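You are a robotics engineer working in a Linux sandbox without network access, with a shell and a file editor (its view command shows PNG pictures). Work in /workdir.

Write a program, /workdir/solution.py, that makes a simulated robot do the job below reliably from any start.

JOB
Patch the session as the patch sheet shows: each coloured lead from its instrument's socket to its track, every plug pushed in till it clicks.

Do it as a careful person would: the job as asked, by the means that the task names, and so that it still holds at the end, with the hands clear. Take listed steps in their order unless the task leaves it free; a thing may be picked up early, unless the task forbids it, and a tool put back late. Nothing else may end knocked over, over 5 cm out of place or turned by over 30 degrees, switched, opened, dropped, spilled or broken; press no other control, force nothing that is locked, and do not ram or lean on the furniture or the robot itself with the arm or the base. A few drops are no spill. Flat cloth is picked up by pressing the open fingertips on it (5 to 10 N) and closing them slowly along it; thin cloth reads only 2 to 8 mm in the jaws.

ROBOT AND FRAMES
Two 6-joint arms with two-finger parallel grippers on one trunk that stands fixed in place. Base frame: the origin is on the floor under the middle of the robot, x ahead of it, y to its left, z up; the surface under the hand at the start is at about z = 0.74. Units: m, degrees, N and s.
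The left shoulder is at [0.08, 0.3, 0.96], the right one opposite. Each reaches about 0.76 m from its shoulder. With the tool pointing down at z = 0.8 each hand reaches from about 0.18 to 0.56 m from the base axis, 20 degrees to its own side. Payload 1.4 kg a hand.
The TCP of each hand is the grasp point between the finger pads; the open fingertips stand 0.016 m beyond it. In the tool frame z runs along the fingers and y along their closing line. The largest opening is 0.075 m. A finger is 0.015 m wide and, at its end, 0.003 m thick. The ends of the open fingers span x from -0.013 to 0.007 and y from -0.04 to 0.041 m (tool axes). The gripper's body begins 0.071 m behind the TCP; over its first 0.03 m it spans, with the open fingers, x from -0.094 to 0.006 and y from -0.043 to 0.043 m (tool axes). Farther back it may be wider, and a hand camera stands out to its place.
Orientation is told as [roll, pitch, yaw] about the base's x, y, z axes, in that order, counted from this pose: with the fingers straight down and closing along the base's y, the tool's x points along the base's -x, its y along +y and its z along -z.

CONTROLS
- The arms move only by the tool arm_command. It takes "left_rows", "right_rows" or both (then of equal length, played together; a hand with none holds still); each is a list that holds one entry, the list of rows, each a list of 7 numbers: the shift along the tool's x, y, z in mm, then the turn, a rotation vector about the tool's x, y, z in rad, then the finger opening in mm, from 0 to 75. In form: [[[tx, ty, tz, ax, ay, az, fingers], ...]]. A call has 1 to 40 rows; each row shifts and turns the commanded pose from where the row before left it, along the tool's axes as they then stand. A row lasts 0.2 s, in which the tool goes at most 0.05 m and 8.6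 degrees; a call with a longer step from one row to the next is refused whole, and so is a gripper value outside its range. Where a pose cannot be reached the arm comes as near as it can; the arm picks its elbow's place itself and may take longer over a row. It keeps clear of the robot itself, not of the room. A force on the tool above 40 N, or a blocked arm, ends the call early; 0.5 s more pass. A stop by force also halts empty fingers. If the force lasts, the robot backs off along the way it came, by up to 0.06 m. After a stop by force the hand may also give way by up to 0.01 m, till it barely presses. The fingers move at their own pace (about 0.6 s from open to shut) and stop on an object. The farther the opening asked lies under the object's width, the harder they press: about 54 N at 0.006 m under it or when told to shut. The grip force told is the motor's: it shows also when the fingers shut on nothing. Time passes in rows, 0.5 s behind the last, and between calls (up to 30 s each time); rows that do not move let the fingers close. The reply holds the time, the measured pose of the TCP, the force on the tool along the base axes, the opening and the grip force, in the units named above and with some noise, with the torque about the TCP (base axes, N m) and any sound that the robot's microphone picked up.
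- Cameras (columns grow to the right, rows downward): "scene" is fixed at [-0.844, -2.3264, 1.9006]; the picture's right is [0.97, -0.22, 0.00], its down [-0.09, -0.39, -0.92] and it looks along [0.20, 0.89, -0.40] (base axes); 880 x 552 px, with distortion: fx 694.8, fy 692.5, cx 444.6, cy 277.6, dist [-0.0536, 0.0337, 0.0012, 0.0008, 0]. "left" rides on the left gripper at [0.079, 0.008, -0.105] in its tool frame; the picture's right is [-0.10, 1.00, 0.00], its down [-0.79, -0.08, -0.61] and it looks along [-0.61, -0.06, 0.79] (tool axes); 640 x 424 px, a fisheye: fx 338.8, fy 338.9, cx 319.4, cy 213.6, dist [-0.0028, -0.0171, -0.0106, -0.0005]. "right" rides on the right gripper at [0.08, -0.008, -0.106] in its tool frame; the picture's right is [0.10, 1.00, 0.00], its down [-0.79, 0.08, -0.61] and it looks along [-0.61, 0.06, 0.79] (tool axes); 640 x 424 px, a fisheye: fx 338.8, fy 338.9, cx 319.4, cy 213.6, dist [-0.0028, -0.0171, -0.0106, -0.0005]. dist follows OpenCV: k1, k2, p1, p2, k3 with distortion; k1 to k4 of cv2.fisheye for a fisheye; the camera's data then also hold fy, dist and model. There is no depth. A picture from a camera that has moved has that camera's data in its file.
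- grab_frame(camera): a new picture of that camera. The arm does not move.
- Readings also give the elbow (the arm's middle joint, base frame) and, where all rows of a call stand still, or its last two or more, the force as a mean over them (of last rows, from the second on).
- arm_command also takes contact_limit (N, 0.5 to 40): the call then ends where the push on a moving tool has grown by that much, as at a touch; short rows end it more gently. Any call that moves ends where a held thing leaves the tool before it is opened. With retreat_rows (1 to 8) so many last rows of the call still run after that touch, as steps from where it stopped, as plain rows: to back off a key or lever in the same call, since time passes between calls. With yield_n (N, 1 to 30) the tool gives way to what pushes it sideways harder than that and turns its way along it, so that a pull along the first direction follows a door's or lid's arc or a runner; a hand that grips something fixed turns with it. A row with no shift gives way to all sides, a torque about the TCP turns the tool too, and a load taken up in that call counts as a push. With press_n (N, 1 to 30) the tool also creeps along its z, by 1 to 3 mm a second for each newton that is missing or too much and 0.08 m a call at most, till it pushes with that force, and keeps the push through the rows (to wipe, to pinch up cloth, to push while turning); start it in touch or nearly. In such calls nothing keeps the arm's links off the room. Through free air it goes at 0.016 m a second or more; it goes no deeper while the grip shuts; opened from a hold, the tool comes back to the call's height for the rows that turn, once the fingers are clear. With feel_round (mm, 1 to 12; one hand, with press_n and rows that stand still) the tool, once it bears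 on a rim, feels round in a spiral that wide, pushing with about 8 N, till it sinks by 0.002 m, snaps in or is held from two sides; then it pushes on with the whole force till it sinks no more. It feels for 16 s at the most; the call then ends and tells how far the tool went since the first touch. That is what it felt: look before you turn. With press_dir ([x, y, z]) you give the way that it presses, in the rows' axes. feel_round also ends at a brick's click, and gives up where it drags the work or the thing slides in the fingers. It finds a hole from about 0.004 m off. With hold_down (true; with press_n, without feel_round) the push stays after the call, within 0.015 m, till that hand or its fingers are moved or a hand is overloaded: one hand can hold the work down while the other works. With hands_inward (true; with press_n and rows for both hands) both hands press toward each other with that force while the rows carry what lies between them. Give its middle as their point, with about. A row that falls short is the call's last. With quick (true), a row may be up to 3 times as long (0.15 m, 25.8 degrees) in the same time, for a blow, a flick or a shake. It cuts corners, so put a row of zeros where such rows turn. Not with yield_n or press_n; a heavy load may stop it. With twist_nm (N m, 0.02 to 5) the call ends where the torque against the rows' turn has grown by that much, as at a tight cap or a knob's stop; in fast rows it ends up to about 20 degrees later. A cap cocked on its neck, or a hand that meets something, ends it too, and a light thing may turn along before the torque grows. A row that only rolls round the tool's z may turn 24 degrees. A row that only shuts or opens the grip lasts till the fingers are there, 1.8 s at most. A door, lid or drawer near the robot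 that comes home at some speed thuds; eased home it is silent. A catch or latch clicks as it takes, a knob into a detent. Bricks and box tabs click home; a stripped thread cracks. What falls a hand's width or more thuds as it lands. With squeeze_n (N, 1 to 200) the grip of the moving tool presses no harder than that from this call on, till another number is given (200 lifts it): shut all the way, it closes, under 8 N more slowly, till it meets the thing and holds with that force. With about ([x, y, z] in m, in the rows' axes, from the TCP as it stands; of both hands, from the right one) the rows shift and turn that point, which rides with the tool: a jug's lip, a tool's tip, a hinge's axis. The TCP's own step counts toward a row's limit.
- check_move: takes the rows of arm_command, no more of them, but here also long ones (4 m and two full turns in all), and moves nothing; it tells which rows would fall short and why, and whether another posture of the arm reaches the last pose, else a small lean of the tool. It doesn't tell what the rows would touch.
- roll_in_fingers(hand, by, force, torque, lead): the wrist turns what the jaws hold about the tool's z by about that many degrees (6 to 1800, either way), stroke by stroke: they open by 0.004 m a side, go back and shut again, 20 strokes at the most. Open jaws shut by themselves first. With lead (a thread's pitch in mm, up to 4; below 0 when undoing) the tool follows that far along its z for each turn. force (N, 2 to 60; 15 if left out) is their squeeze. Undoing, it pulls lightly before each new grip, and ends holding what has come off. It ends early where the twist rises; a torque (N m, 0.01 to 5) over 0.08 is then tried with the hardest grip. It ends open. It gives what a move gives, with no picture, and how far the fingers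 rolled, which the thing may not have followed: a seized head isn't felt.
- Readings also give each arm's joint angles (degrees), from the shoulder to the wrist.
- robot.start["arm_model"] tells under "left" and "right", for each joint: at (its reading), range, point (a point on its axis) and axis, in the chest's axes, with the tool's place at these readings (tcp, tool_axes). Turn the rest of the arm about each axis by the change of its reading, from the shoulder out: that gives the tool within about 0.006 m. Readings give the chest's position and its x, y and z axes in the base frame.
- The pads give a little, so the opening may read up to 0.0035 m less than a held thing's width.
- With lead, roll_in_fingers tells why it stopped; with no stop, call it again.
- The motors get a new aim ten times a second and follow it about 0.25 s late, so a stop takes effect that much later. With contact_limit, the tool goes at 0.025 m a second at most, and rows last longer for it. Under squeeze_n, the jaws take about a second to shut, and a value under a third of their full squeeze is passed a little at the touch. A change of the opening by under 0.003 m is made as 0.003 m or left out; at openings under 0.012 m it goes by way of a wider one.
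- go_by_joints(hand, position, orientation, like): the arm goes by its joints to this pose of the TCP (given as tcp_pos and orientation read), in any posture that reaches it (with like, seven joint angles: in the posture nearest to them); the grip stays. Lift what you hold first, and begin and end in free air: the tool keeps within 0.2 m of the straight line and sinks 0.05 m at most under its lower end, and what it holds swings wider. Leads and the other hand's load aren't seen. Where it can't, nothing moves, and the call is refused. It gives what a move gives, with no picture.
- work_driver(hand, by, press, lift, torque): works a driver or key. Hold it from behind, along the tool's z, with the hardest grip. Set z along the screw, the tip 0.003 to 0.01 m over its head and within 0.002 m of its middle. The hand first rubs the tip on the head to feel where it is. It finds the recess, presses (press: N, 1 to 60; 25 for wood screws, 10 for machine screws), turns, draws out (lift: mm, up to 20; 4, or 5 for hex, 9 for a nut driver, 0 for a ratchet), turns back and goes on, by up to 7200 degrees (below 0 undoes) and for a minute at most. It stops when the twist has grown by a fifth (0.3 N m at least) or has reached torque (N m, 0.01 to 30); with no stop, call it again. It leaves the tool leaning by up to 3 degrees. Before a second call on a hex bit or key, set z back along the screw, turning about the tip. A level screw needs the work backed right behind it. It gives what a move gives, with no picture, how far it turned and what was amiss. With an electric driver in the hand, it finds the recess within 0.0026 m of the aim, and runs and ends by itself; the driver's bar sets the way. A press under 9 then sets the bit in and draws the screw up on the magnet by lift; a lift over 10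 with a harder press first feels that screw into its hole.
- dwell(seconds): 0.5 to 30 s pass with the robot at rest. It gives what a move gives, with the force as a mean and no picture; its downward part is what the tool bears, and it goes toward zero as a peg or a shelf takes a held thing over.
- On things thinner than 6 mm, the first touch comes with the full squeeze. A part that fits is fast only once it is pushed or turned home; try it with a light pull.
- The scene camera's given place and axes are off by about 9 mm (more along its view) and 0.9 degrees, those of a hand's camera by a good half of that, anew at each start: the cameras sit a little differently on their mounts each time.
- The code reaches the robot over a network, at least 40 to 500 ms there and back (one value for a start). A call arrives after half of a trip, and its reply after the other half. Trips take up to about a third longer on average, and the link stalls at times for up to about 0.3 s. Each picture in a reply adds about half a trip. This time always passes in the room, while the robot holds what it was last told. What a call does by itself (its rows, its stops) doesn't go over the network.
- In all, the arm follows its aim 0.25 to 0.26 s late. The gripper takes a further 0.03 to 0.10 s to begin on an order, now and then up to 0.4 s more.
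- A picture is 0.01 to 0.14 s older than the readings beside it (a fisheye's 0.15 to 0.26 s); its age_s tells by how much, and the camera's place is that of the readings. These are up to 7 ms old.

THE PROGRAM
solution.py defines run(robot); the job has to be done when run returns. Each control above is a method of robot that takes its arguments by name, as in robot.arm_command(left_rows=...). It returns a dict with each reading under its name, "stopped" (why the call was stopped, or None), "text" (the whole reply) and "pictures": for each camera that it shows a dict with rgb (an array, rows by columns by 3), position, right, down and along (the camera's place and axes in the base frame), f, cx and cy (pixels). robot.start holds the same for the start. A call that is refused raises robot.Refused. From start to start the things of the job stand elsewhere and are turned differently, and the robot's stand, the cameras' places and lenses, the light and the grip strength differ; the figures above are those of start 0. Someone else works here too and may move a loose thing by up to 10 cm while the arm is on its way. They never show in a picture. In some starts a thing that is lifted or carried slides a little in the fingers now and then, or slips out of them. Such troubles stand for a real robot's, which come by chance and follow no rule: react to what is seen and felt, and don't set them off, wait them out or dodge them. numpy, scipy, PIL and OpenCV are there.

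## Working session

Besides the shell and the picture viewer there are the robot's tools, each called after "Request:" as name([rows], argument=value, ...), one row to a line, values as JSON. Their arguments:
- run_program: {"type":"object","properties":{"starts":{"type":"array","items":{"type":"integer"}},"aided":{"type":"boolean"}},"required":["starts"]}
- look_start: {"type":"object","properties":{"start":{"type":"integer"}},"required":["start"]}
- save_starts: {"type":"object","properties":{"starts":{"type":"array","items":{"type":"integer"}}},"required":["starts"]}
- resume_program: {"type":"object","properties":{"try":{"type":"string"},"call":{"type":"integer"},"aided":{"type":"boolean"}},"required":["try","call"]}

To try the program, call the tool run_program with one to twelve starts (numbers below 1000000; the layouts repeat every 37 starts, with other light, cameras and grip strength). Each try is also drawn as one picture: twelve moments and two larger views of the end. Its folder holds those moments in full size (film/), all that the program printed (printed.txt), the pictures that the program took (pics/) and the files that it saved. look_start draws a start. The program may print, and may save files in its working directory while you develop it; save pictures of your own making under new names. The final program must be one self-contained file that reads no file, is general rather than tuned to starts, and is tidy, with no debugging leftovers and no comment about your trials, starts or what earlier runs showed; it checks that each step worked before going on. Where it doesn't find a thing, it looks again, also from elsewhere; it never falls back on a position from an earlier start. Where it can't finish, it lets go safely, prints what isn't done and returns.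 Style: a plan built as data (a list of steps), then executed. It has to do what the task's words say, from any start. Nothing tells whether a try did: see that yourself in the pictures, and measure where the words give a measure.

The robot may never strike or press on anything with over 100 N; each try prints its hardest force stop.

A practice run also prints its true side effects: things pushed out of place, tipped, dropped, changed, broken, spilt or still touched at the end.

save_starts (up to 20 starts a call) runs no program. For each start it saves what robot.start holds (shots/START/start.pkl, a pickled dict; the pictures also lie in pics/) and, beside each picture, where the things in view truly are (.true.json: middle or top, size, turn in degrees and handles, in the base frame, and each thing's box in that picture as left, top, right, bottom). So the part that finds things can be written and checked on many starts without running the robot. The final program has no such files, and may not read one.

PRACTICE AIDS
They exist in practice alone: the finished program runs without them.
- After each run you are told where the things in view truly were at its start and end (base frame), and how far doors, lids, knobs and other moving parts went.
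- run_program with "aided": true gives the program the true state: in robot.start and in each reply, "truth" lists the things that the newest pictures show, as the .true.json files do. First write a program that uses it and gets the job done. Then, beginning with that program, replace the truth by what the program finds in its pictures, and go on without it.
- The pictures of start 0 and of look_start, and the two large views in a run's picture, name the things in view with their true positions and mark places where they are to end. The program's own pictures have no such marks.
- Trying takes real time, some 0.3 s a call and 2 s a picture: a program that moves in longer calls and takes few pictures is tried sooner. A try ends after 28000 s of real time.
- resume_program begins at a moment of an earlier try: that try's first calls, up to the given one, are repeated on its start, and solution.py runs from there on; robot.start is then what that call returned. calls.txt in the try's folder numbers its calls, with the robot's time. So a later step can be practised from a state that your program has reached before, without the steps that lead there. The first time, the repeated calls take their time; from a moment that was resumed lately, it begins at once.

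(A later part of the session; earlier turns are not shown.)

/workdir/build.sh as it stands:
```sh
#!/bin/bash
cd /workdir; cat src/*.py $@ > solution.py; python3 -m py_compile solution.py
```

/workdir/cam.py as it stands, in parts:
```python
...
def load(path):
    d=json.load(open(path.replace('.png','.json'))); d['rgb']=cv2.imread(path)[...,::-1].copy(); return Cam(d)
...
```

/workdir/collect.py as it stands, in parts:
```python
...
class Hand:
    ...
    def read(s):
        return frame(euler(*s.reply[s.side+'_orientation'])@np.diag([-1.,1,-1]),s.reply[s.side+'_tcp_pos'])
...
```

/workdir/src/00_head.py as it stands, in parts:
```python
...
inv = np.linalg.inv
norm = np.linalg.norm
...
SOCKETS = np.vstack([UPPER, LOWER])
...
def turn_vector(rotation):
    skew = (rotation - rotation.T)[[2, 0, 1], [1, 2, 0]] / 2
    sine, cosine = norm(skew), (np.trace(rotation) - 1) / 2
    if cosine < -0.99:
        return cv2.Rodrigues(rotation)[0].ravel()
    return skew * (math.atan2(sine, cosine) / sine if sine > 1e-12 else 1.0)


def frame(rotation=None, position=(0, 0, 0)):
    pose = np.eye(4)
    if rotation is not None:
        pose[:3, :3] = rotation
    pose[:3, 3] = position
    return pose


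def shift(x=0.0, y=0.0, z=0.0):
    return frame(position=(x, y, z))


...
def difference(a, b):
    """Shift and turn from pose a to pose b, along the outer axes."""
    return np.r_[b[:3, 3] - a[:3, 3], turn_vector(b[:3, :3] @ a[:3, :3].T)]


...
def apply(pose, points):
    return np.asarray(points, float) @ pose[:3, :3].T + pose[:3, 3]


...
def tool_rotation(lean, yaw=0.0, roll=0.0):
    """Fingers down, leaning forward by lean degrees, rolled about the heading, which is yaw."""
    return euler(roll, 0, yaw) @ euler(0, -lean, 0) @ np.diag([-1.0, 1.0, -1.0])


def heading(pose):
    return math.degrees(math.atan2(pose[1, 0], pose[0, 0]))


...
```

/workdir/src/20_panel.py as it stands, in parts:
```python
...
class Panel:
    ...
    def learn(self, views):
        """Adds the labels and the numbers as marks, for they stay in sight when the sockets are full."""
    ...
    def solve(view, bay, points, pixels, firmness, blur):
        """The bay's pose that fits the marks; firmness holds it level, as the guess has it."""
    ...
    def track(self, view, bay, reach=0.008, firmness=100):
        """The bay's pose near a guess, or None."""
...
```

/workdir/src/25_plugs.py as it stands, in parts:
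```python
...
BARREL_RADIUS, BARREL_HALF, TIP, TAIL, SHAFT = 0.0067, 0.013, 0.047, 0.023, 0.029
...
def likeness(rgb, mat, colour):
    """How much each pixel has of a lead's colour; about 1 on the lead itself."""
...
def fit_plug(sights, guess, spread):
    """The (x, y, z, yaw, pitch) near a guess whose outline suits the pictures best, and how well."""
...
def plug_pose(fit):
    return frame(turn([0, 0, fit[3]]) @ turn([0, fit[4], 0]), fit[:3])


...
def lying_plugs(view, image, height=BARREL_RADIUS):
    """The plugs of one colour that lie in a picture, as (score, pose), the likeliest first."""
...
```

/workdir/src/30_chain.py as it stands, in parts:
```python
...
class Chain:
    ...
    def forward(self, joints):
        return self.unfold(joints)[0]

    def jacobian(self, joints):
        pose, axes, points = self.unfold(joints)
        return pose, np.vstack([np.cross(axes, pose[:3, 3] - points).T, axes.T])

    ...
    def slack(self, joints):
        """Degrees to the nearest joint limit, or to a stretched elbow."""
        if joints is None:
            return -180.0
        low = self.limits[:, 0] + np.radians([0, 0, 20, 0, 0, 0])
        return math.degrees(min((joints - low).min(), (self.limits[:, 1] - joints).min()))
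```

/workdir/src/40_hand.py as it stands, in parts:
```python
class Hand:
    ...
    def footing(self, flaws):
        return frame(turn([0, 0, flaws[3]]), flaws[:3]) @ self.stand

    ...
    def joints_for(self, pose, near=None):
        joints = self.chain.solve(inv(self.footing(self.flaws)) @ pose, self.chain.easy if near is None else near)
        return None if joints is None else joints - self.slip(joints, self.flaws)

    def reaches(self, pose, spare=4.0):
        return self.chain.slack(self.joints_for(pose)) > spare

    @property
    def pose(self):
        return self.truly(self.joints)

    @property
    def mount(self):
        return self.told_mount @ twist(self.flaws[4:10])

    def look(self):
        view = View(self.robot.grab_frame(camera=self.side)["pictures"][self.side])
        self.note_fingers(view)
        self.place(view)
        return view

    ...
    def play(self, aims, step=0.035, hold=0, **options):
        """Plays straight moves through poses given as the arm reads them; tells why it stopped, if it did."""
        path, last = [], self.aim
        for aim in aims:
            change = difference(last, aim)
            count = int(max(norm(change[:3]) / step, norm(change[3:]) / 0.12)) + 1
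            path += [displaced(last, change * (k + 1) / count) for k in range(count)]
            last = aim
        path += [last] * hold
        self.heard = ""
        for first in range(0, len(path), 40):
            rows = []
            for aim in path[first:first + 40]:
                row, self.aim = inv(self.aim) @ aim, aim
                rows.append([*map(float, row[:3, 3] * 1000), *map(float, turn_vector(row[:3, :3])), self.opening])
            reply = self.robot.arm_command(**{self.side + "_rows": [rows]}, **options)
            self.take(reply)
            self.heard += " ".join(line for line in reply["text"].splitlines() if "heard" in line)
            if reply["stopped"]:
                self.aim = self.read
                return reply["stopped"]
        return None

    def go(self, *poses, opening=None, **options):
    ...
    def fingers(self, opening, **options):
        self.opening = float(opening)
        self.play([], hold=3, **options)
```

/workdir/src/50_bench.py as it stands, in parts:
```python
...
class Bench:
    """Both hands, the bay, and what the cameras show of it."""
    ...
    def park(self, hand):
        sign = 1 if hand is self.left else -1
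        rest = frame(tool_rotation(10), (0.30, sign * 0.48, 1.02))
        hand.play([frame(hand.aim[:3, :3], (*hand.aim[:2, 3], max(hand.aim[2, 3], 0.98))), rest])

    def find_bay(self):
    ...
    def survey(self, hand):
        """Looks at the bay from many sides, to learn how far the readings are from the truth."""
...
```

Request:
run_program(starts=[12,1])

```text
start 12: the program ran to its end; ended at 99 s after 52 calls; force stops 0; side effects: none; picture: runs/009_start12/film.png
truly, at the start (base frame, m): red jack lead middle [0.278, 0.01, 0.751]; red jack plug middle [0.38, 0.032, 0.755], turned -90.0 degrees; red jack plug middle [0.38, -0.012, 0.755], turned -89.0 degrees; orange jack lead middle [0.298, -0.595, 0.751]; orange jack plug middle [0.4, -0.573, 0.755], turned -90.0 degrees; orange jack plug middle [0.4, -0.617, 0.755], turned -90.0 degrees; yellow jack lead middle [0.238, -0.14, 0.751]; yellow jack plug middle [0.34, -0.118, 0.755], turned -90.0 degrees; yellow jack plug middle [0.34, -0.162, 0.755], turned -90.0 degrees; green jack lead middle [0.238, -0.38, 0.751]; green jack plug middle [0.34, -0.358, 0.755], turned -90.0 degrees; green jack plug middle [0.34, -0.402, 0.755], turned -90.0 degrees; blue jack lead middle [0.277, 0.102, 0.751]; blue jack plug middle [0.379, 0.124, 0.755], turned -90.0 degrees; blue jack plug middle [0.379, 0.08, 0.755], turned -89.0 degrees; purple jack lead middle [0.298, -0.69, 0.751]
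truly, at the end (base frame, m): red jack lead middle [0.278, 0.01, 0.751]; red jack plug middle [0.38, 0.032, 0.755], turned -90.0 degrees; red jack plug middle [0.38, -0.012, 0.755], turned -89.0 degrees; orange jack lead middle [0.298, -0.595, 0.751]; orange jack plug middle [0.4, -0.573, 0.755], turned -90.0 degrees; orange jack plug middle [0.4, -0.617, 0.755], turned -90.0 degrees; yellow jack lead middle [0.238, -0.14, 0.751]; yellow jack plug middle [0.34, -0.118, 0.755], turned -90.0 degrees; yellow jack plug middle [0.34, -0.162, 0.755], turned -90.0 degrees; green jack lead middle [0.238, -0.38, 0.751]; green jack plug middle [0.34, -0.358, 0.755], turned -90.0 degrees; green jack plug middle [0.34, -0.402, 0.755], turned -90.0 degrees; blue jack lead middle [0.277, 0.102, 0.751]; blue jack plug middle [0.379, 0.124, 0.755], turned -90.0 degrees; blue jack plug middle [0.379, 0.08, 0.755], turned -89.0 degrees; purple jack lead middle [0.298, -0.69, 0.751]
right [1.7 1.6 1.3 1.3 1.5 1.1 1.5 1.  2.  2.2] [ 0.1  0.2 -0.8  0.4 -0.7 -0.2 -1.2  0.5  0.2 -0.5 -0.8 -0.1  0.2  0.4  0.3] 3
from-1 dq [-0.32 -0.25 -0.1   0.49 -0.43 -0.41] tau [-0.14 -0.22 -0.15 -0.06  0.05 -0.03] e [-0.7 -0.4  1. ] [ 0.2 -0.   0.2]
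from+1 dq [0.38 0.5  0.84 2.14 1.63 1.63] tau [-0.06  0.09  0.23  0.11  0.03 -0.  ] e [-14.8   5.9  -9.9] [ 1.3  3.7 -1.8]
dith 1.0 1 dq [1.01 0.59 0.9  2.67 2.62 2.34] tau [ 0.09 -0.07 -0.24 -0.13 -0.05  0.02] e [-17.2   7.9 -11.6] [ 1.2  4.7 -2.3]
dith 1.0 2 dq [0.84 0.86 0.73 3.7  2.56 2.62] tau [ 0.03 -0.1  -0.04  0.   -0.04 -0.02] e [-20.6   9.2 -13.3] [ 1.9  5.6 -2.6]
dith 2.0 1 dq [1.44 0.28 1.32 3.86 3.08 3.62] tau [ 0.01 -0.05 -0.05 -0.03 -0.05  0.01] e [-23.1  12.7 -13.7] [ 2.1  6.  -3.1]
from-1 dq [-0.02  3.68 -3.64  5.53 -3.16  4.81] tau [ 0.03 -0.08 -0.25 -0.13 -0.04  0.03] e [-8.9  9.4 -7. ] [ 2.3  6.3 -3. ]
from+1 dq [ 0.18  4.4  -3.94  5.48 -2.87  5.15] tau [ 0.21  0.04  0.15  0.1  -0.12  0.03] e [-8.3 10.1 -8.9] [ 2.   6.5 -3.2]
dith 1.0 1 dq [ 0.5   3.85 -3.51  5.34 -2.69  5.2 ] tau [ 0.08  0.09 -0.11 -0.12 -0.04  0.03] e [-9.8 10.5 -8.1] [ 2.   6.2 -3. ]
dith 1.0 2 dq [ 0.12  3.96 -3.52  5.23 -2.97  4.86] tau [-0.06 -0.03 -0.1  -0.04  0.05  0.01] e [-9.1  9.5 -8.5] [ 2.1  6.3 -3. ]
dith 2.0 1 dq [ 0.32  4.38 -3.57  4.92 -2.82  5.24] tau [ 0.03  0.11  0.21  0.11  0.   -0.02] e [-8.7 10.5 -9.9] [ 2.1  6.3 -3.2]
left [0.8 1.8 1.4 2.2] [ 0.1  0.2 -0.7  0.5 -0.5 -0.  -3.  -0.  -1.  -0.4 -0.2 -0.1 -0.4 -0.2 -0.7] 1

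start 1: the program ran to its end; ended at 107 s after 52 calls; force stops 0; side effects: none; picture: runs/009_start1/film.png
truly, at the start (base frame, m): red jack lead middle [0.36, 0.034, 0.751]; red jack plug middle [0.464, 0.034, 0.755], turned -102.0 degrees; red jack plug middle [0.455, -0.009, 0.755], turned -102.0 degrees; orange jack lead middle [0.398, -0.595, 0.751]; orange jack plug middle [0.5, -0.573, 0.755], turned -90.0 degrees; orange jack plug middle [0.5, -0.617, 0.755], turned -90.0 degrees; yellow jack lead middle [0.338, -0.14, 0.751]; yellow jack plug middle [0.44, -0.118, 0.755], turned -90.0 degrees; yellow jack plug middle [0.44, -0.162, 0.755], turned -90.0 degrees; green jack lead middle [0.338, -0.38, 0.751]; green jack plug middle [0.44, -0.358, 0.755], turned -90.0 degrees; green jack plug middle [0.44, -0.402, 0.755], turned -90.0 degrees; blue jack lead middle [0.38, 0.124, 0.751]; blue jack plug middle [0.484, 0.124, 0.755], turned -102.0 degrees; blue jack plug middle [0.475, 0.081, 0.755], turned -102.0 degrees; purple jack lead middle [0.398, -0.69, 0.751]
truly, at the end (base frame, m): red jack lead middle [0.36, 0.034, 0.751]; red jack plug middle [0.464, 0.034, 0.755], turned -102.0 degrees; red jack plug middle [0.455, -0.009, 0.755], turned -102.0 degrees; orange jack lead middle [0.398, -0.595, 0.751]; orange jack plug middle [0.5, -0.573, 0.755], turned -90.0 degrees; orange jack plug middle [0.5, -0.617, 0.755], turned -90.0 degrees; yellow jack lead middle [0.338, -0.14, 0.751]; yellow jack plug middle [0.44, -0.118, 0.755], turned -90.0 degrees; yellow jack plug middle [0.44, -0.162, 0.755], turned -90.0 degrees; green jack lead middle [0.338, -0.38, 0.751]; green jack plug middle [0.44, -0.358, 0.755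], turned -90.0 degrees; green jack plug middle [0.44, -0.402, 0.755], turned -90.0 degrees; blue jack lead middle [0.38, 0.124, 0.751]; blue jack plug middle [0.484, 0.124, 0.755], turned -102.0 degrees; blue jack plug middle [0.475, 0.081, 0.755], turned -102.0 degrees; purple jack lead middle [0.398, -0.69, 0.751]
right [2.5 1.9 2.2 2.5 1.6 2.3 2.7 1.9 3.4 2.7] [-0.1  0.2 -0.3  0.8  0.4  0.4  1.2 -1.  -0.3 -0.4 -0.8 -0.1  0.4  0.7  0.4] 6
from-1 dq [-0.12 -0.33  0.26 -0.34 -0.15 -0.12] tau [-0.02 -0.3  -0.    0.08 -0.04  0.03] e [ 0.1 -0.5  1.3] [-0.1 -0.4  0.1]
from+1 dq [ 0.12  0.18 -0.04  0.16  0.35  0.31] tau [ 0.23  0.11  0.02 -0.02 -0.09  0.02] e [-0.8  0.3 -1.4] [ 0.   0.4 -0.3]
dith 1.0 1 dq [-0.06 -0.01 -0.05  0.17 -0.06  0.05] tau [-0.11  0.22  0.54  0.33  0.02  0.03] e [-0.4 -0.  -0.1] [ 0.1  0.1 -0.1]
dith 1.0 2 dq [-0.04 -0.19  0.39 -0.34  0.04  0.21] tau [ 0.36 -0.24  0.08  0.12 -0.16  0.03] e [-1.   0.1 -0.3] [ 0.  -0.1 -0.2]
dith 2.0 1 dq [-0.07  0.04  0.04  0.04 -0.07  0.04] tau [-0.02  0.24  0.26  0.1  -0.03  0.02] e [-0.6 -0.  -0.5] [ 0.1  0.1 -0.1]
from-1 dq [-0.07 -0.21 -0.09  0.03 -0.12 -0.12] tau [ 0.36 -0.11 -0.21 -0.13 -0.17  0.06] e [0.8 0.1 1.6] [ 0.1 -0.2  0.1]
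from+1 dq [ 0.04 -0.12 -0.05  0.53  0.29  0.25] tau [ 0.14  0.36  0.72  0.42 -0.09  0.01] e [-1.4 -0.9  0.3] [-0.2  0.3 -0.3]
dith 1.0 1 dq [-0.   -0.26  0.27 -0.23  0.11  0.12] tau [-0.19  0.25  0.49  0.28  0.08 -0.06] e [-0.3 -0.4  0.5] [ 0.  -0.2 -0.2]
dith 1.0 2 dq [-0.1   0.1  -0.41  0.37 -0.06  0.16] tau [-0.05  0.04 -0.24 -0.19  0.03 -0.02] e [ 1.  -0.   0.8] [ 0.1  0.1 -0.2]
dith 2.0 1 dq [ 0.01 -0.09  0.01 -0.15  0.07  0.05] tau [ 0.26 -0.15  0.11  0.15 -0.12  0.03] e [0.6 0.1 0.6] [ 0.  -0.2 -0.1]
left [2.4 4.7 1.8 2.7] [-0.3  0.2 -0.4  0.8 -0.2  0.7 -2.3 -0.4 -1.5  0.3 -0.6 -0.6 -0.6  0.2 -0.3] 2
```

```bash
cd /workdir && ls runs/009_start12; sed -n 18,34p runs/009_start12/calls.txt | cut -c1-260; cat runs/008_start5/printed.txt | cut -c1-400 | head -20
```

```text
calls.txt
film
film.png
o.pkl
pics
printed.txt
solution.py
18 26.7 s arm_command
19 27.0 s grab_frame
20 29.5 s arm_command
21 29.8 s grab_frame
22 32.5 s arm_command
23 35.1 s arm_command
24 36.5 s arm_command
25 39.2 s arm_command
26 40.2 s arm_command
27 42.8 s arm_command
28 43.8 s arm_command
29 46.5 s arm_command
30 47.5 s arm_command
31 49.9 s arm_command
32 52.5 s arm_command
33 55.1 s arm_command
34 57.7 s arm_command
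bay (array([ 0.441, -0.105,  0.74 ]), array([-0.4,  2.2,  1.3]))
short t hand out of reach, approached as far as the arm can: row 4 (row 4: the arm would meet the other arm; short by 0.012 m and 2.0 degrees)
right joints allow a turn about the tool's z of: [80.0, 0.0]
chest position: [0.0001, -0.0, 0.9601]
chest axes: [[1.0, 0.0, 0.0], [0.0, 1.0, 0.0], [0.0, 0.0, 1.0]]
short ht hand out of reach, approached as far as the arm can: row 1 (row 1: the arm would meet the other arm; short by 0.03 m and 6.0 degrees)
right joints allow a turn about the tool's z of: [80.0, 0.0]
chest position: [0.0001, -0.0, 0.9601]
chest axes: [[1.0, 0.0, 0.0], [0.0, 1.0, 0.0], [0.0, 0.0, 1.0]]
short t hand out of reach, approached as far as the arm can: row 1 (row 1: the arm would meet the other arm; short by 0.016 m and 5.0 degrees)
right joints allow a turn about the tool's z of: [80.0, 0.0]
chest position: [0.0001, -0.0, 0.9601]
chest axes: [[1.0, 0.0, 0.0], [0.0, 1.0, 0.0], [0.0, 0.0, 1.0]]
```

```bash
cd /workdir && cat > exp/e2.py <<'E'

import re
def run(robot):
    B=Bench(robot); R=B.right; B.park(B.left)
    R.play([frame(tool_rotation(25),(0.38,-0.3,0.95))])
    seen=set()
    for lean,z,yaw in ((36,0.765,0),(36,0.82,0),(30,0.765,0),(15,0.765,0),(0,0.765,0),(30,0.765,40),(30,0.765,-40)):
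        print('lean',lean,'z',z,'yaw',yaw)
        for x in (0.22,0.26,0.30,0.34,0.38):
            s=''
            for y in np.arange(0.1,-0.71,-0.1):
                T=frame(tool_rotation(lean,yaw),(x,y,z)); A=frame(tool_rotation(lean,yaw),(0.40,y*0.8-0.05,z+0.03))
                rows=[];P=R.aim
                for N in (A,T):
                    d=inv(P)@N;P=N; rows.append([*map(float,d[:3,3]*1000),*map(float,turn_vector(d[:3,:3])),75])
                t=robot.check_move(right_rows=[rows])['text']
                m=re.findall(r'row 2: ([^;)]*)',t)
                q=R.chain.solve(T,R.chain.easy); sl=R.chain.slack(q)
                k=m[0] if m else ''
                if k not in seen: seen.add(k); print('   NEW',t[:400])
                s+=' %s%4d/%3d'%(k[:24].split()[-1][:5].rjust(5) if k else '    .',sl,0 if q is None else math.degrees(q[2]))
            print(x,s)
E
./build.sh exp/e2.py
```

```text
(no output)
```

Request:
run_program(starts=[12])

```text
start 12: the program ran to its end; ended at 103 s after 317 calls; force stops 0; side effects: none; picture: runs/010_start12/film.png
truly, at the start (base frame, m): red jack lead middle [0.278, 0.01, 0.751]; red jack plug middle [0.38, 0.032, 0.755], turned -90.0 degrees; red jack plug middle [0.38, -0.012, 0.755], turned -89.0 degrees; orange jack lead middle [0.298, -0.595, 0.751]; orange jack plug middle [0.4, -0.573, 0.755], turned -90.0 degrees; orange jack plug middle [0.4, -0.617, 0.755], turned -90.0 degrees; yellow jack lead middle [0.238, -0.14, 0.751]; yellow jack plug middle [0.34, -0.118, 0.755], turned -90.0 degrees; yellow jack plug middle [0.34, -0.162, 0.755], turned -90.0 degrees; green jack lead middle [0.238, -0.38, 0.751]; green jack plug middle [0.34, -0.358, 0.755], turned -90.0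 degrees; green jack plug middle [0.34, -0.402, 0.755], turned -90.0 degrees; blue jack lead middle [0.277, 0.102, 0.751]; blue jack plug middle [0.379, 0.124, 0.755], turned -90.0 degrees; blue jack plug middle [0.379, 0.08, 0.755], turned -89.0 degrees; purple jack lead middle [0.298, -0.69, 0.751]
truly, at the end (base frame, m): red jack lead middle [0.278, 0.01, 0.751]; red jack plug middle [0.38, 0.032, 0.755], turned -90.0 degrees; red jack plug middle [0.38, -0.012, 0.755], turned -89.0 degrees; orange jack lead middle [0.298, -0.595, 0.751]; orange jack plug middle [0.4, -0.573, 0.755], turned -90.0 degrees; orange jack plug middle [0.4, -0.617, 0.755], turned -90.0 degrees; yellow jack lead middle [0.238, -0.14, 0.751]; yellow jack plug middle [0.34, -0.118, 0.755], turned -90.0 degrees; yellow jack plug middle [0.34, -0.162, 0.755], turned -90.0 degrees; green jack lead middle [0.238, -0.38, 0.751]; green jack plug middle [0.34, -0.358, 0.755], turned -90.0 degrees; green jack plug middle [0.34, -0.402, 0.755], turned -90.0 degrees; blue jack lead middle [0.277, 0.102, 0.751]; blue jack plug middle [0.379, 0.124, 0.755], turned -90.0 degrees; blue jack plug middle [0.379, 0.08, 0.755], turned -89.0 degrees; purple jack lead middle [0.298, -0.69, 0.751]
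37/137     .  42/132     .  55/119     .  58/ 98     .  41/ 67
0.38      .  33/ 55     .  54/ 89     .  64/110     .  52/122     .  48/126     .  52/122     .  64/110     .  54/ 89     .  33/ 55
lean 0 z 0.765 yaw 0
0.22      .  39/ 80     .  53/109     .  44/130     .  29/145     .  24/150     .  29/145     .  44/130     .  53/109     .  39/ 80
0.26      .  35/ 72     .  50/102     .  51/123     .  38/136     .  33/141     .  38/136     .  52/122     .  50/102     .  35/ 72
0.3      .  30/ 61     .  46/ 93     .  55/114     .  48/126     .  43/131     .  48/126     .  55/114     .  46/ 93     .  30/ 61
0.34      .  22/ 45     .  41/ 83     .  51/104     .  56/116     .  54/120     .  56/116     .  51/104     .  41/ 83     .  22/ 45
   NEW right hand would fall short: row 2 (row 2: the arm can't take that pose from this posture; short by 0.011 m and 0.0 degrees; no clear posture reaches the last pose from here; it does with the tool turned by [15.0, 0.0, 0.0] degrees about the base axes)
0.38   that-180/  0     .  35/ 70     .  45/ 92     .  51/105     .  53/109     .  51/105     .  45/ 92     .  35/ 70  that-180/  0
lean 30 z 0.765 yaw 40
0.22      r  63/111     r  38/136     r  17/157     r   2/172     r   2/172     r  18/156     .  15/135     .   6/108     .   1/ 74
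0.26      r  67/107     r  42/132     r  23/151     r  10/164     r  10/164     .  23/151     .  23/130     .  12/105     .   6/ 69
0.3      .  73/101     .  48/126     .  29/145     .  18/156     .  18/156     .  30/144     .  30/125     .  18/100     .  11/ 63
0.34      .  72/ 95     .  55/119     .  37/137     .  27/147     .  27/147     .  37/137     .  36/118     .  24/ 93     .  16/ 54
0.38      .  65/ 87     .  63/111     .  46/128     .  37/137     .  37/137     .  46/128     .  40/111     .  29/ 85     .  16/ 40
lean 30 z 0.765 yaw -40
0.22      r   1/ 74     r   6/108     r  15/135     r  17/157     r   2/172     r   2/172     r  17/157     .  38/136     .  63/111
0.26      r   6/ 69     r  12/105     r  23/130     r  23/151     r  10/164     r  10/164     r  23/151     .  42/132     .  67/107
0.3      .  11/ 63     .  18/100     .  30/125     .  30/144     .  18/156     .  18/156     .  30/144     .  48/126     .  73/101
0.34      .  16/ 54     .  24/ 93     .  36/118     .  37/137     .  27/147     .  27/147     .  37/137     .  55/119     .  72/ 95
0.38      .  16/ 40     .  29/ 85     .  40/111     .  46/128     .  37/137     .  37/137     .  46/128     .  63/111     .  65/ 87
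```

```bash
cd /workdir && head -30 runs/010_start12/printed.txt | cut -c1-330
```

```text
lean 36 z 0.765 yaw 0
   NEW right hand would fall short: row 2 (row 2: the arm would meet the robot's body; short by 0.108 m and 0.0 degrees; no clear posture reaches the last pose from here; it does with the tool turned by [0.0, 30.0, 0.0] degrees about the base axes)
   NEW every row is in reach
0.22      r  44/ 98     r  47/127     r  22/152     r   1/173     r  -9/184     r   1/173     .  22/152     .  47/127     .  44/ 98
0.26      r  51/ 96     r  49/125     r  26/148     r   7/167     r  -1/176     r   7/167     .  26/148     .  49/125     .  51/ 96
0.3      r  55/ 92     r  53/121     r  31/143     r  14/160     r   7/167     r  14/160     .  31/143     .  53/121     .  55/ 92
0.34      .  56/ 87     .  58/116     .  37/137     .  22/152     .  16/158     .  22/152     .  37/137     .  58/116     .  56/ 87
0.38      .  58/ 80     .  61/109     .  44/130     .  30/144     .  25/149     .  30/144     .  44/130     .  61/109     .  58/ 80
lean 36 z 0.82 yaw 0
0.22      r  44/ 95     r  49/124     r  27/147     r   8/166     r   0/174     r   8/166     .  27/147     .  49/124     .  44/ 95
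0.26      r  51/ 93     r  53/121     r  30/144     r  12/162     r   5/169     r  12/162     .  30/144     .  53/121     .  51/ 93
0.3      r  54/ 89     r  56/118     r  34/140     r  18/156     r  12/162     r  18/156     .  34/140     .  56/118     .  54/ 89
0.34      .  54/ 84     .  59/113     .  40/134     .  26/148     .  20/154     .  26/148     .  40/134     .  59/113     .  54/ 84
0.38      .  54/ 77     .  61/106     .  47/127     .  34/140     .  29/145     .  34/140     .  47/127     .  61/106     .  54/ 77
lean 30 z 0.765 yaw 0
0.22      r  46/ 96     r  49/125     r  25/149     r   5/169     r  -3/178     r   5/169     .  25/149     .  49/125     .  46/ 96
0.26      r  52/ 93     r  52/122     r  29/145     r  12/162     r   4/170     r  12/162     .  29/145     .  52/122     .  52/ 93
0.3      r  57/ 88     r  57/117     r  35/139     r  19/155     r  13/161     r  19/155     .  35/139     .  57/117     .  57/ 88
0.34      .  57/ 82     .  63/111     .  42/132     .  27/147     .  22/152     .  27/147     .  42/132     .  63/111     .  57/ 82
0.38      .  52/ 74     .  66/104     .  49/125     .  36/138     .  31/143     .  36/138     .  49/125     .  66/104     .  52/ 74
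lean 15 z 0.765 yaw 0
0.22      r  49/ 89     r  56/118     r  33/141     r  17/157     r  10/164     r  17/157     .  33/141     .  56/118     .  49/ 89
0.26      r  47/ 84     r  61/113     r  40/134     r  24/150     r  19/155     r  24/150     .  40/134     .  61/113     .  47/ 84
0.3      .  45/ 77     .  61/106     .  47/127     .  33/141     .  28/146     .  33/141     .  47/127     .  61/106     .  45/ 77
0.34      .  42/ 67     .  58/ 98     .  55/119     .  42/132     .  37/137     .  42/132     .  55/119     .  58/ 98     .  41/ 67
0.38      .  33/ 55     .  54/ 89     .  64/110     .  52/122     .  48/126     .  52/122     .  64/110     .  54/ 89     .  33/ 55
lean 0 z 0.765 yaw 0
0.22      .  39/ 80     .  53/109     .  44/130     .  29/145     .  24/150     .  29/145     .  44/130     .  53/109     .  39/ 80
0.26      .  35/ 72     .  50/102     .  51/123     .  38/136     .  33/141     .  38/136     .  52/122     .  50/102     .  35/ 72
0.3      .  30/ 61     .  46/ 93     .  55/114     .  48/126     .  43/131     .  48/126     .  55/114     .  46/ 93     .  30/ 61
```

```bash
cd /workdir && cat > exp/e2.py <<'E'

import re,pickle
def run(robot):
    B=Bench(robot); R=B.right; B.park(B.left)
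    R.play([frame(tool_rotation(25),(0.38,-0.3,0.95))])
    out=[]
    for lean,z,yaw in [(l,0.76,0) for l in (40,36,30,25,20,10)]+[(36,z,0) for z in (0.785,0.825,0.87,0.95,1.05)]+[(30,0.76,a) for a in (20,-20,45,-45)]+[(10,0.76,a) for a in (45,-45,90,-90)]:
        s=''
        for y in (0.1,0,-0.1,-0.2,-0.3,-0.38,-0.46):
            T=frame(tool_rotation(lean,yaw),(0.15,y,z)); A=frame(tool_rotation(lean,yaw),(0.36,y,z))
            rows=[];P=R.aim
            for N in (A,T):
                d=inv(P)@N;P=N; rows.append([*map(float,d[:3,3]*1000),*map(float,turn_vector(d[:3,:3])),75])
            t=robot.check_move(right_rows=[rows])['text']
            m=re.findall(r'row 2: ([^;)]*); short by ([\d.]+)',t)
            x=0.15+float(m[0][1]) if m else 0.15
            body=bool(m) and 'body' in m[0][0]
            s+=' %.3f%s%s'%(x,'b' if body else ' ','!' if 'row 1' in t else ' '); out.append((lean,z,yaw,y,x,body,'row 1' in t))
        print(lean,z,yaw,s)
    pickle.dump((out,robot.start['arm_model']),open('o.pkl','wb'))
E
./build.sh exp/e2.py
```

```text
(no output)
```

Request:
run_program(starts=[12])

```text
start 12: the program ran to its end; ended at 46 s after 135 calls; force stops 0; side effects: none; picture: runs/011_start12/film.png
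truly, at the start (base frame, m): red jack lead middle [0.278, 0.01, 0.751]; red jack plug middle [0.38, 0.032, 0.755], turned -90.0 degrees; red jack plug middle [0.38, -0.012, 0.755], turned -89.0 degrees; orange jack lead middle [0.298, -0.595, 0.751]; orange jack plug middle [0.4, -0.573, 0.755], turned -90.0 degrees; orange jack plug middle [0.4, -0.617, 0.755], turned -90.0 degrees; yellow jack lead middle [0.238, -0.14, 0.751]; yellow jack plug middle [0.34, -0.118, 0.755], turned -90.0 degrees; yellow jack plug middle [0.34, -0.162, 0.755], turned -90.0 degrees; green jack lead middle [0.238, -0.38, 0.751]; green jack plug middle [0.34, -0.358, 0.755], turned -90.0 degrees; green jack plug middle [0.34, -0.402, 0.755], turned -90.0 degrees; blue jack lead middle [0.277, 0.102, 0.751]; blue jack plug middle [0.379, 0.124, 0.755], turned -90.0 degrees; blue jack plug middle [0.379, 0.08, 0.755], turned -89.0 degrees; purple jack lead middle [0.298, -0.69, 0.751]
truly, at the end (base frame, m): red jack lead middle [0.278, 0.01, 0.751]; red jack plug middle [0.38, 0.032, 0.755], turned -90.0 degrees; red jack plug middle [0.38, -0.012, 0.755], turned -89.0 degrees; orange jack lead middle [0.298, -0.595, 0.751]; orange jack plug middle [0.4, -0.573, 0.755], turned -90.0 degrees; orange jack plug middle [0.4, -0.617, 0.755], turned -90.0 degrees; yellow jack lead middle [0.238, -0.14, 0.751]; yellow jack plug middle [0.34, -0.118, 0.755], turned -90.0 degrees; yellow jack plug middle [0.34, -0.162, 0.755], turned -90.0 degrees; green jack lead middle [0.238, -0.38, 0.751]; green jack plug middle [0.34, -0.358, 0.755], turned -90.0 degrees; green jack plug middle [0.34, -0.402, 0.755], turned -90.0 degrees; blue jack lead middle [0.277, 0.102, 0.751]; blue jack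 plug middle [0.379, 0.124, 0.755], turned -90.0 degrees; blue jack plug middle [0.379, 0.08, 0.755], turned -89.0 degrees; purple jack lead middle [0.298, -0.69, 0.751]
40 0.76 0  0.319b  0.322b  0.320b  0.318b  0.317b  0.318b  0.220b 
36 0.76 0  0.318b  0.319b  0.320b  0.318b  0.317b  0.318b  0.215b 
30 0.76 0  0.313b  0.314b  0.315b  0.313b  0.312b  0.313b  0.208b 
25 0.76 0  0.308b  0.309b  0.309b  0.307b  0.306b  0.307b  0.203b 
20 0.76 0  0.301b  0.302b  0.304b  0.300b  0.300b  0.300b  0.196b 
10 0.76 0  0.280b  0.281b  0.282b  0.280b  0.280b  0.280b  0.182b 
36 0.785 0  0.318b  0.320b  0.320b  0.317b  0.317b  0.317b  0.216b 
36 0.825 0  0.303b  0.306b  0.306b  0.305b  0.302b  0.302b  0.199b 
36 0.87 0  0.164b  0.164b  0.164b  0.165b  0.268b  0.166b  0.166b 
36 0.95 0  0.150   0.150   0.150   0.150   0.268b  0.150   0.150  
36 1.05 0  0.150 ! 0.150   0.150   0.150   0.150   0.150   0.150  
30 0.76 20  0.304b  0.305b  0.306b  0.303b  0.302b  0.303b  0.222b 
30 0.76 -20  0.309b  0.310b  0.311b  0.309b  0.308b  0.309b  0.309b 
30 0.76 45  0.270b  0.268b  0.272b  0.272b  0.272b  0.235b  0.226b 
30 0.76 -45  0.282b  0.284b  0.284b  0.284b  0.284b  0.284b  0.284b 
10 0.76 45  0.246b  0.245b  0.249b  0.249b  0.249b  0.221b  0.221b 
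10 0.76 -45  0.257b  0.256b  0.260b  0.259b  0.259b  0.259b  0.260b 
10 0.76 90  0.230b  0.230b  0.230b  0.231b  0.231b  0.231b  0.150  
10 0.76 -90  0.150 ! 0.150 ! 0.150 ! 0.230b  0.230b  0.230b  0.187b
```

```bash
cd /workdir && python3 - <<'E'
import json,collections
c=collections.defaultdict(list)
for s in range(37):
    import glob
    T=[]
    for f in glob.glob(f'shots/{s}/pics/*.true.json'):
        t=json.load(open(f)); T+=t if isinstance(t,list) else t.get('things',[])
    g=[(x.get('centre') or x.get('middle')) for x in T if 'green jack plug' in x['name']]
    g=max(g,key=lambda p:p[1]); c[(round(g[0]+0.06,2),round(g[1]+0.048,2))].append(s)
for k in sorted(c): print(k,c[k])
s=open('src/40_hand.py').read()
s=s.replace('''            if reply["stopped"]:
                self.aim = self.read
                return reply["stopped"]
''','''            if reply["stopped"] or "out of reach" in reply["text"]:
                self.aim = self.read
                return reply["stopped"] or "out of reach"
''')
s=s.replace('''    def reaches(self, pose, spare=4.0):
        return self.chain.slack(self.joints_for(pose)) > spare
''','''    def reaches(self, pose, spare=4.0):
        """Whether the joints allow a pose, with the hand and its camera clear of the robot's own base."""
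        joints = self.joints_for(pose)
        if self.chain.slack(joints) < spare:
            return False
        tool = self.chain.forward(joints)
        lens, grip = apply(tool, self.told_mount[:3, 3]), tool[:3, 3]
        least = 0.194 + 0.008 * abs(tool[1, 0])
        return lens[2] > 0.92 or abs(lens[1]) > 0.46 or (lens[0] > least and grip[0] > 0.238)
''')
s+='''
    def tremble(self, joints, size=1.0, rows=8):
        """Aims that swing about the joint angles less and less, so that friction lets the arm come to them."""
        swing = np.radians([0.4, 0.4, 0.4, 1.0, 1.0, 1.0]) * size
        return [self.chain.forward(joints + swing * (1 - k / rows) * (-1) ** k) for k in range(rows + 1)]

    def settle(self, pose, **options):
        return self.play(self.tremble(self.joints_for(pose), 1.3), hold=1, **options)
'''
open('src/40_hand.py','w').write(s)
E
cat > dev.py <<'E'

import pickle
np.set_printoptions(precision=2,suppress=True,linewidth=200)
LOG=[]
class Spy:
    def __init__(s,robot): s.r=robot; s.start=robot.start; s.Refused=robot.Refused; s.n=0; s.pics=0
    def __getattr__(s,k):
        f=getattr(s.r,k)
        def g(**kw):
            out=f(**kw); s.n+=1
            if k=='grab_frame': s.pics+=1
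            if k!='check_move':
                x=[l for l in out['text'].split('\n') if not l.startswith(('left_','right_','chest','time_s','taken')) and 'joints allow' not in l]
                if x and x!=['heard: snap']: print('    [%d]'%s.n,' | '.join(x)[:230])
            return out
        return g
def keep(tag,view,**kw):
    LOG.append(dict(tag=tag,jpg=cv2.imencode('.png',view.rgb)[1],view={k:v for k,v in view.__dict__.items() if k not in('rgb','grey')},**kw))
E
cat > exp/e3.py <<'E'

def grip_pose(plug,lean):
    yaw=heading(plug); R=tool_rotation(lean,yaw); a=math.radians(lean)
    p=plug[:3,3]-0.009*plug[:3,0]; p[2]=0.0132*math.cos(a)+0.0055*math.sin(a)
    return frame(R,p)
def scan(B,H,y,colour):
    H.go(frame(tool_rotation(3),(-0.12,y,0.16)),opening=0,hold=1); v=H.look(); v.bay=B.bay; keep('scan',v)
    return v,lying_plugs(v,likeness(v.rgb,H.mat,colour))
def pick(B,H,plug,colour,lean):
    G=grip_pose(plug,lean)
    H.go(shift(z=0.07)@G,shift(z=0.035)@G,opening=34,hold=1); v=H.look(); v.bay=B.bay; keep('hover',v)
    fit,sc=fit_plug([(v,likeness(v.rgb,H.mat,colour))],[*plug[:3,3],math.radians(heading(plug)),0],[0.003,0.003,0,0.1,0])
    print(' hover',round(sc,2),(fit[:3]-plug[:3,3])*1000,round(math.degrees(fit[3]),1))
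    plug=plug_pose(fit); G=grip_pose(plug,lean)
    H.go(shift(z=0.012)@G,step=0.01); H.go(shift(z=-0.0015)@G,step=0.005); H.settle(shift(z=-0.001)@G)
    d=difference(G,H.pose); keep('down',H.look(),plug=plug)
    H.fingers(0); T=H.pose
    held=inv(T)@plug; held[1,3]=0; ax=held[:3,0]*(1,0,1); ax/=norm(ax); held[:3,:3]=np.array([ax,[0,1,0],np.cross(ax,[0,1,0])]).T
    print(' down',d[:3]*1000,np.degrees(d[3:]),'width',H.width,'held',held[:3,3]*1000)
    keep('shut',H.look(),held=held)
    H.go(shift(z=0.03)@G,step=0.01,hold=1); keep('lifted',H.look(),held=held)
    return held
def insert(B,H,held,k):
    S=lambda s:B.bay@shift(*SOCKETS[k])@shift(s-TIP)@inv(held)
    H.go(S(-0.02),step=0.02,hold=1); v=H.look(); keep('front',v,held=held,k=k)
    b=B.panel.track(v,B.bay)
    if b is not None:
        print(' bay',b[:3,3]*1000,np.degrees(turn_vector(b[:3,:3])),v.marks); bay=b
    else: bay=B.bay; print(' no bay')
    M=bay@shift(*SOCKETS[k]); S=lambda s:M@shift(s-TIP)@inv(held)
    H.go(S(-0.004),step=0.01); H.settle(S(-0.004))
    s=-0.004; F=0
    for i in range(30):
        q=H.joints_for(S(s+0.004)); T,J=H.chain.jacobian(q); ax=inv(H.footing(H.flaws))[:3,:3]@M[:3,0]
        tau=J.T@np.r_[ax*F,np.cross(T[:3,:3]@held[:3,3],ax*F)]
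        stop=H.play(H.tremble(q+tau/H.STIFFNESS,0.8,6),hold=1)
        e=inv(M)@H.pose@held@shift(TIP); s1=e[0,3]
        v=H.look(); b=B.panel.track(v,bay,0.012,3); txt=''
        if b is not None:
            e2=inv(b@shift(*SOCKETS[k]))@v.tool@held@shift(TIP); txt='cam %s %s'%((e2[:3,3]*1000).round(1),np.degrees(turn_vector(e2[:3,:3])).round(1))
        keep('push',v,held=held,k=k,F=F,load=H.load,seen=b,tau=H.chain.jacobian(H.joints)[1].T@H.load,bay=bay)
        print('  F',F,'read',(e[:3,3]*1000).round(1),np.degrees(turn_vector(e[:3,:3])).round(1),txt,H.load[:3].round(0),H.heard)
        if 'snap' in H.heard or stop: break
        if s1-s<0.002: F+=2
        s=s1
        if F>20: break
    H.go(S(min(s1,0.029)),step=0.008); H.settle(S(min(s1,0.029))); H.fingers(24)
    H.go(shift(-0.02,0,0.06)@S(0.029),step=0.015,hold=1); v=H.look(); keep('away',v)
    b=B.panel.track(v,B.bay)
    if b is not None: print(' bay after',b[:3,3]*1000)
def run(robot):
    B=Bench(Spy(robot)); R=B.right; B.park(B.left); B.find_bay(); B.survey(R); B.panel.learn(R.sightings); print(len(B.panel.marks),R.mat)
    try:
        for colour,y,jobs in (('white',-0.16,(14,7)),('green',-0.06,(13,4)),('yellow',0.12,(10,3))):
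            for k in jobs:
                v,P=scan(B,R,y,colour); P=[p for p in P if p[0]>0.45]
                print(colour,k,[(round(s,2),(p[:2,3]*1000).round(),round(heading(p))) for s,p in P])
                P=[p for s,p in P if k>7 or (abs(p[0,3]+0.02)>0.02 or p[0,3]<-0.055)]
                P=[p for p in P if R.reaches(grip_pose(p,36 if k>7 else 30))]
                if not P: continue
                plug=min(P,key=lambda p:abs(p[1,3]-SOCKETS[k,1]))
                held=pick(B,R,plug,colour,36 if k>7 else 30)
                if R.width>0.011: insert(B,R,held,k)
    finally:
        pickle.dump((LOG,R.mat,R.mount),open('out.pkl','wb'))
E
./build.sh dev.py exp/e3.py
```

```text
(0.4, -0.31) [12]
(0.4, -0.26) [22, 26]
(0.4, -0.11) [10]
(0.45, -0.16) [16]
(0.45, -0.11) [5, 11, 18, 29]
(0.5, -0.31) [1, 34]
(0.5, -0.21) [2, 3, 6, 7, 8, 9, 13, 14, 17, 19, 20, 21, 23, 24, 25, 27, 28, 30, 31, 32, 33, 35, 36]
(0.5, -0.16) [0, 4, 15]
```

Request:
run_program(starts=[3])

```text
start 3: the program ran to its end; ended at 358 s after 250 calls; force stops 0; side effects: none; picture: runs/012_start3/film.png
truly, at the start (base frame, m): red jack lead middle [0.398, 0.096, 0.751]; red jack plug middle [0.5, 0.118, 0.755], turned -90.0 degrees; red jack plug middle [0.5, 0.074, 0.755], turned -90.0 degrees; orange jack lead middle [0.398, -0.496, 0.751]; orange jack plug middle [0.5, -0.473, 0.755], turned -90.0 degrees; orange jack plug middle [0.5, -0.517, 0.755], turned -90.0 degrees; yellow jack lead middle [0.338, -0.041, 0.751]; yellow jack plug middle [0.44, -0.018, 0.755], turned -90.0 degrees; yellow jack plug middle [0.44, -0.062, 0.755], turned -90.0 degrees; green jack lead middle [0.338, -0.28, 0.751]; green jack plug middle [0.44, -0.258, 0.755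], turned -90.0 degrees; green jack plug middle [0.44, -0.302, 0.755], turned -90.0 degrees; blue jack lead middle [0.398, 0.188, 0.751]; blue jack plug middle [0.5, 0.21, 0.755], turned -90.0 degrees; blue jack plug middle [0.5, 0.166, 0.755], turned -90.0 degrees; purple jack lead middle [0.398, -0.591, 0.751]
truly, at the end (base frame, m): red jack lead middle [0.398, 0.096, 0.751]; red jack plug middle [0.5, 0.118, 0.755], turned -90.0 degrees; red jack plug middle [0.5, 0.074, 0.755], turned -90.0 degrees; orange jack lead middle [0.399, -0.497, 0.751]; orange jack plug middle [0.501, -0.48, 0.755], turned -93.0 degrees; orange jack plug middle [0.501, -0.517, 0.755], turned -89.0 degrees; yellow jack lead middle [0.396, -0.128, 0.751]; yellow jack plug middle [0.446, -0.021, 0.755], turned -36.0 degrees; yellow jack plug middle [0.512, -0.139, 0.755], turned -82.0 degrees; green jack lead middle [0.396, -0.276, 0.751]; green jack plug middle [0.479, -0.204, 0.755], turned -61.0 degrees; green jack plug middle [0.506, -0.291, 0.755], turned -86.0 degrees; blue jack lead middle [0.398, 0.188, 0.751]; blue jack plug middle [0.5, 0.21, 0.755], turned -90.0 degrees; blue jack plug middle [0.5, 0.166, 0.755], turned -90.0 degrees; purple jack lead middle [0.398, -0.591, 0.751]
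 -0.9 -2.6]  [-18.  -4.  -2.] 
  F 16 read [163.  -17.2  14.7] [-2.9 -2.  -2.8]  [-18.  -3.   1.] 
  F 16 read [177.2 -19.   17.9] [-3.  -2.6 -3.1]  [-15.  -5.   0.] 
  F 16 read [189.4 -20.1  17.3] [-3.4 -2.3 -3.3]  [-15.  -6.  -0.] 
  F 16 read [193.2 -24.1  12.9] [-4.2 -0.2 -3.9]  [-20.  -6.   2.] 
  F 16 read [195.1 -26.6  10.4] [-4.5  0.4 -4. ]  [-17.  -5.   1.] 
  F 18 read [197.4 -28.1  11. ] [-4.9  0.2 -4.2]  [-19.  -6.   0.] 
green 4 [(np.float32(0.5), array([ -7., -81.]), 4), (np.float32(0.48), array([-32.,   1.]), 29)]
yellow 10 [(np.float32(0.48), array([-72., 148.]), 0)]
 hover 0.66 [-2.39  1.44  0.  ] -0.3
 down [7.7  3.51 0.33] [ 0.83 -2.7   0.93] width 0.0132 held [3.38 0.   6.5 ]
 no bay
  F 0 read [5.8 3.9 1.7] [ 0.6 -2.   0.9]  [0. 0. 0.] 
  F 0 read [16.3  3.5  3. ] [ 0.5 -2.2  0.8]  [-1. -0. -1.] 
  F 0 read [25.7  3.8  1.9] [ 0.6 -2.1  0.8]  [-0.  1.  0.] 
  F 0 read [35.1  4.4  3. ] [ 0.5 -2.1  1. ]  [-0.  0.  0.] 
  F 0 read [44.9  4.5  3.9] [ 0.6 -2.3  0.9]  [-1.  0.  0.] 
  F 0 read [54.1  3.9  3.3] [ 0.5 -2.2  1. ]  [ 0.  0. -1.] 
  F 0 read [63.4  4.2  4.5] [ 0.7 -2.2  0.7]  [-0.  0. -1.] 
  F 0 read [69.2  3.   1.8] [ 0.1 -1.3  0.7]  [-2. -1.  0.] 
  F 0 read [70.9  1.2 -1. ] [-0.4 -0.6  0.7]  [-1.  0.  1.] 
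  F 2 read [73.1 -1.6 -0.8] [-0.6 -0.3  0.5]  [-4. -2. -1.] 
  F 2 read [74.1 -2.4 -1.4] [-0.8 -0.1  0.4]  [-3.  0. -0.] 
  F 4 read [75.9 -4.2 -0.7] [-1.2 -0.2  0.1]  [-6. -2.  0.] 
  F 6 read [77.9 -6.4  0.1] [-1.4 -0.1 -0.1]  [-6. -2. -1.] 
  F 8 read [79.9 -8.6  1. ] [-1.6 -0.1 -0.6]  [-10.  -3.  -2.] 
  F 8 read [81.3 -9.8  0.6] [-2.1  0.3 -0.7]  [-9. -2. -0.] 
  F 10 read [ 83.1 -11.7   1.3] [-2.2  0.2 -0.9]  [-10.  -3.  -2.] 
  F 12 read [ 84.6 -13.3   1.3] [-2.5  0.5 -1.2]  [-12.  -3.  -2.] 
  F 14 read [ 86.6 -15.3   2.4] [-2.7  0.4 -1.4]  [-13.  -4.  -1.] 
  F 16 read [ 89.9 -18.6   3.9] [-3.2  0.3 -1.9]  [-19.  -4.   0.] 
  F 16 read [ 93.7 -23.5   4.7] [-4.  -0.1 -2.7]  [-18.  -5.   0.] 
  F 16 read [ 96.6 -25.9   4.3] [-4.5  0.1 -3. ]  [-17.  -4.   1.] 
  F 16 read [ 97.8 -26.6   4.3] [-4.6  0.5 -2.9]  [-20.  -6.  -0.] 
  F 18 read [ 98.7 -27.3   4.7] [-4.9  0.9 -2.8]  [-19.  -5.  -2.] 
    [242] stops so far: 1 | stopped in row 4 (right hand): the arm was blocked; the commanded pose is now the measured one
  F 20 read [ 89.2 -33.5  -1.3] [-6.1  3.6 -2.8]  [ 1.  0. -0.] 
    [244] stops so far: 1
    [245] stops so far: 1
    [246] stops so far: 1
    [247] stops so far: 1
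    [249] stops so far: 1
yellow 3 []
```

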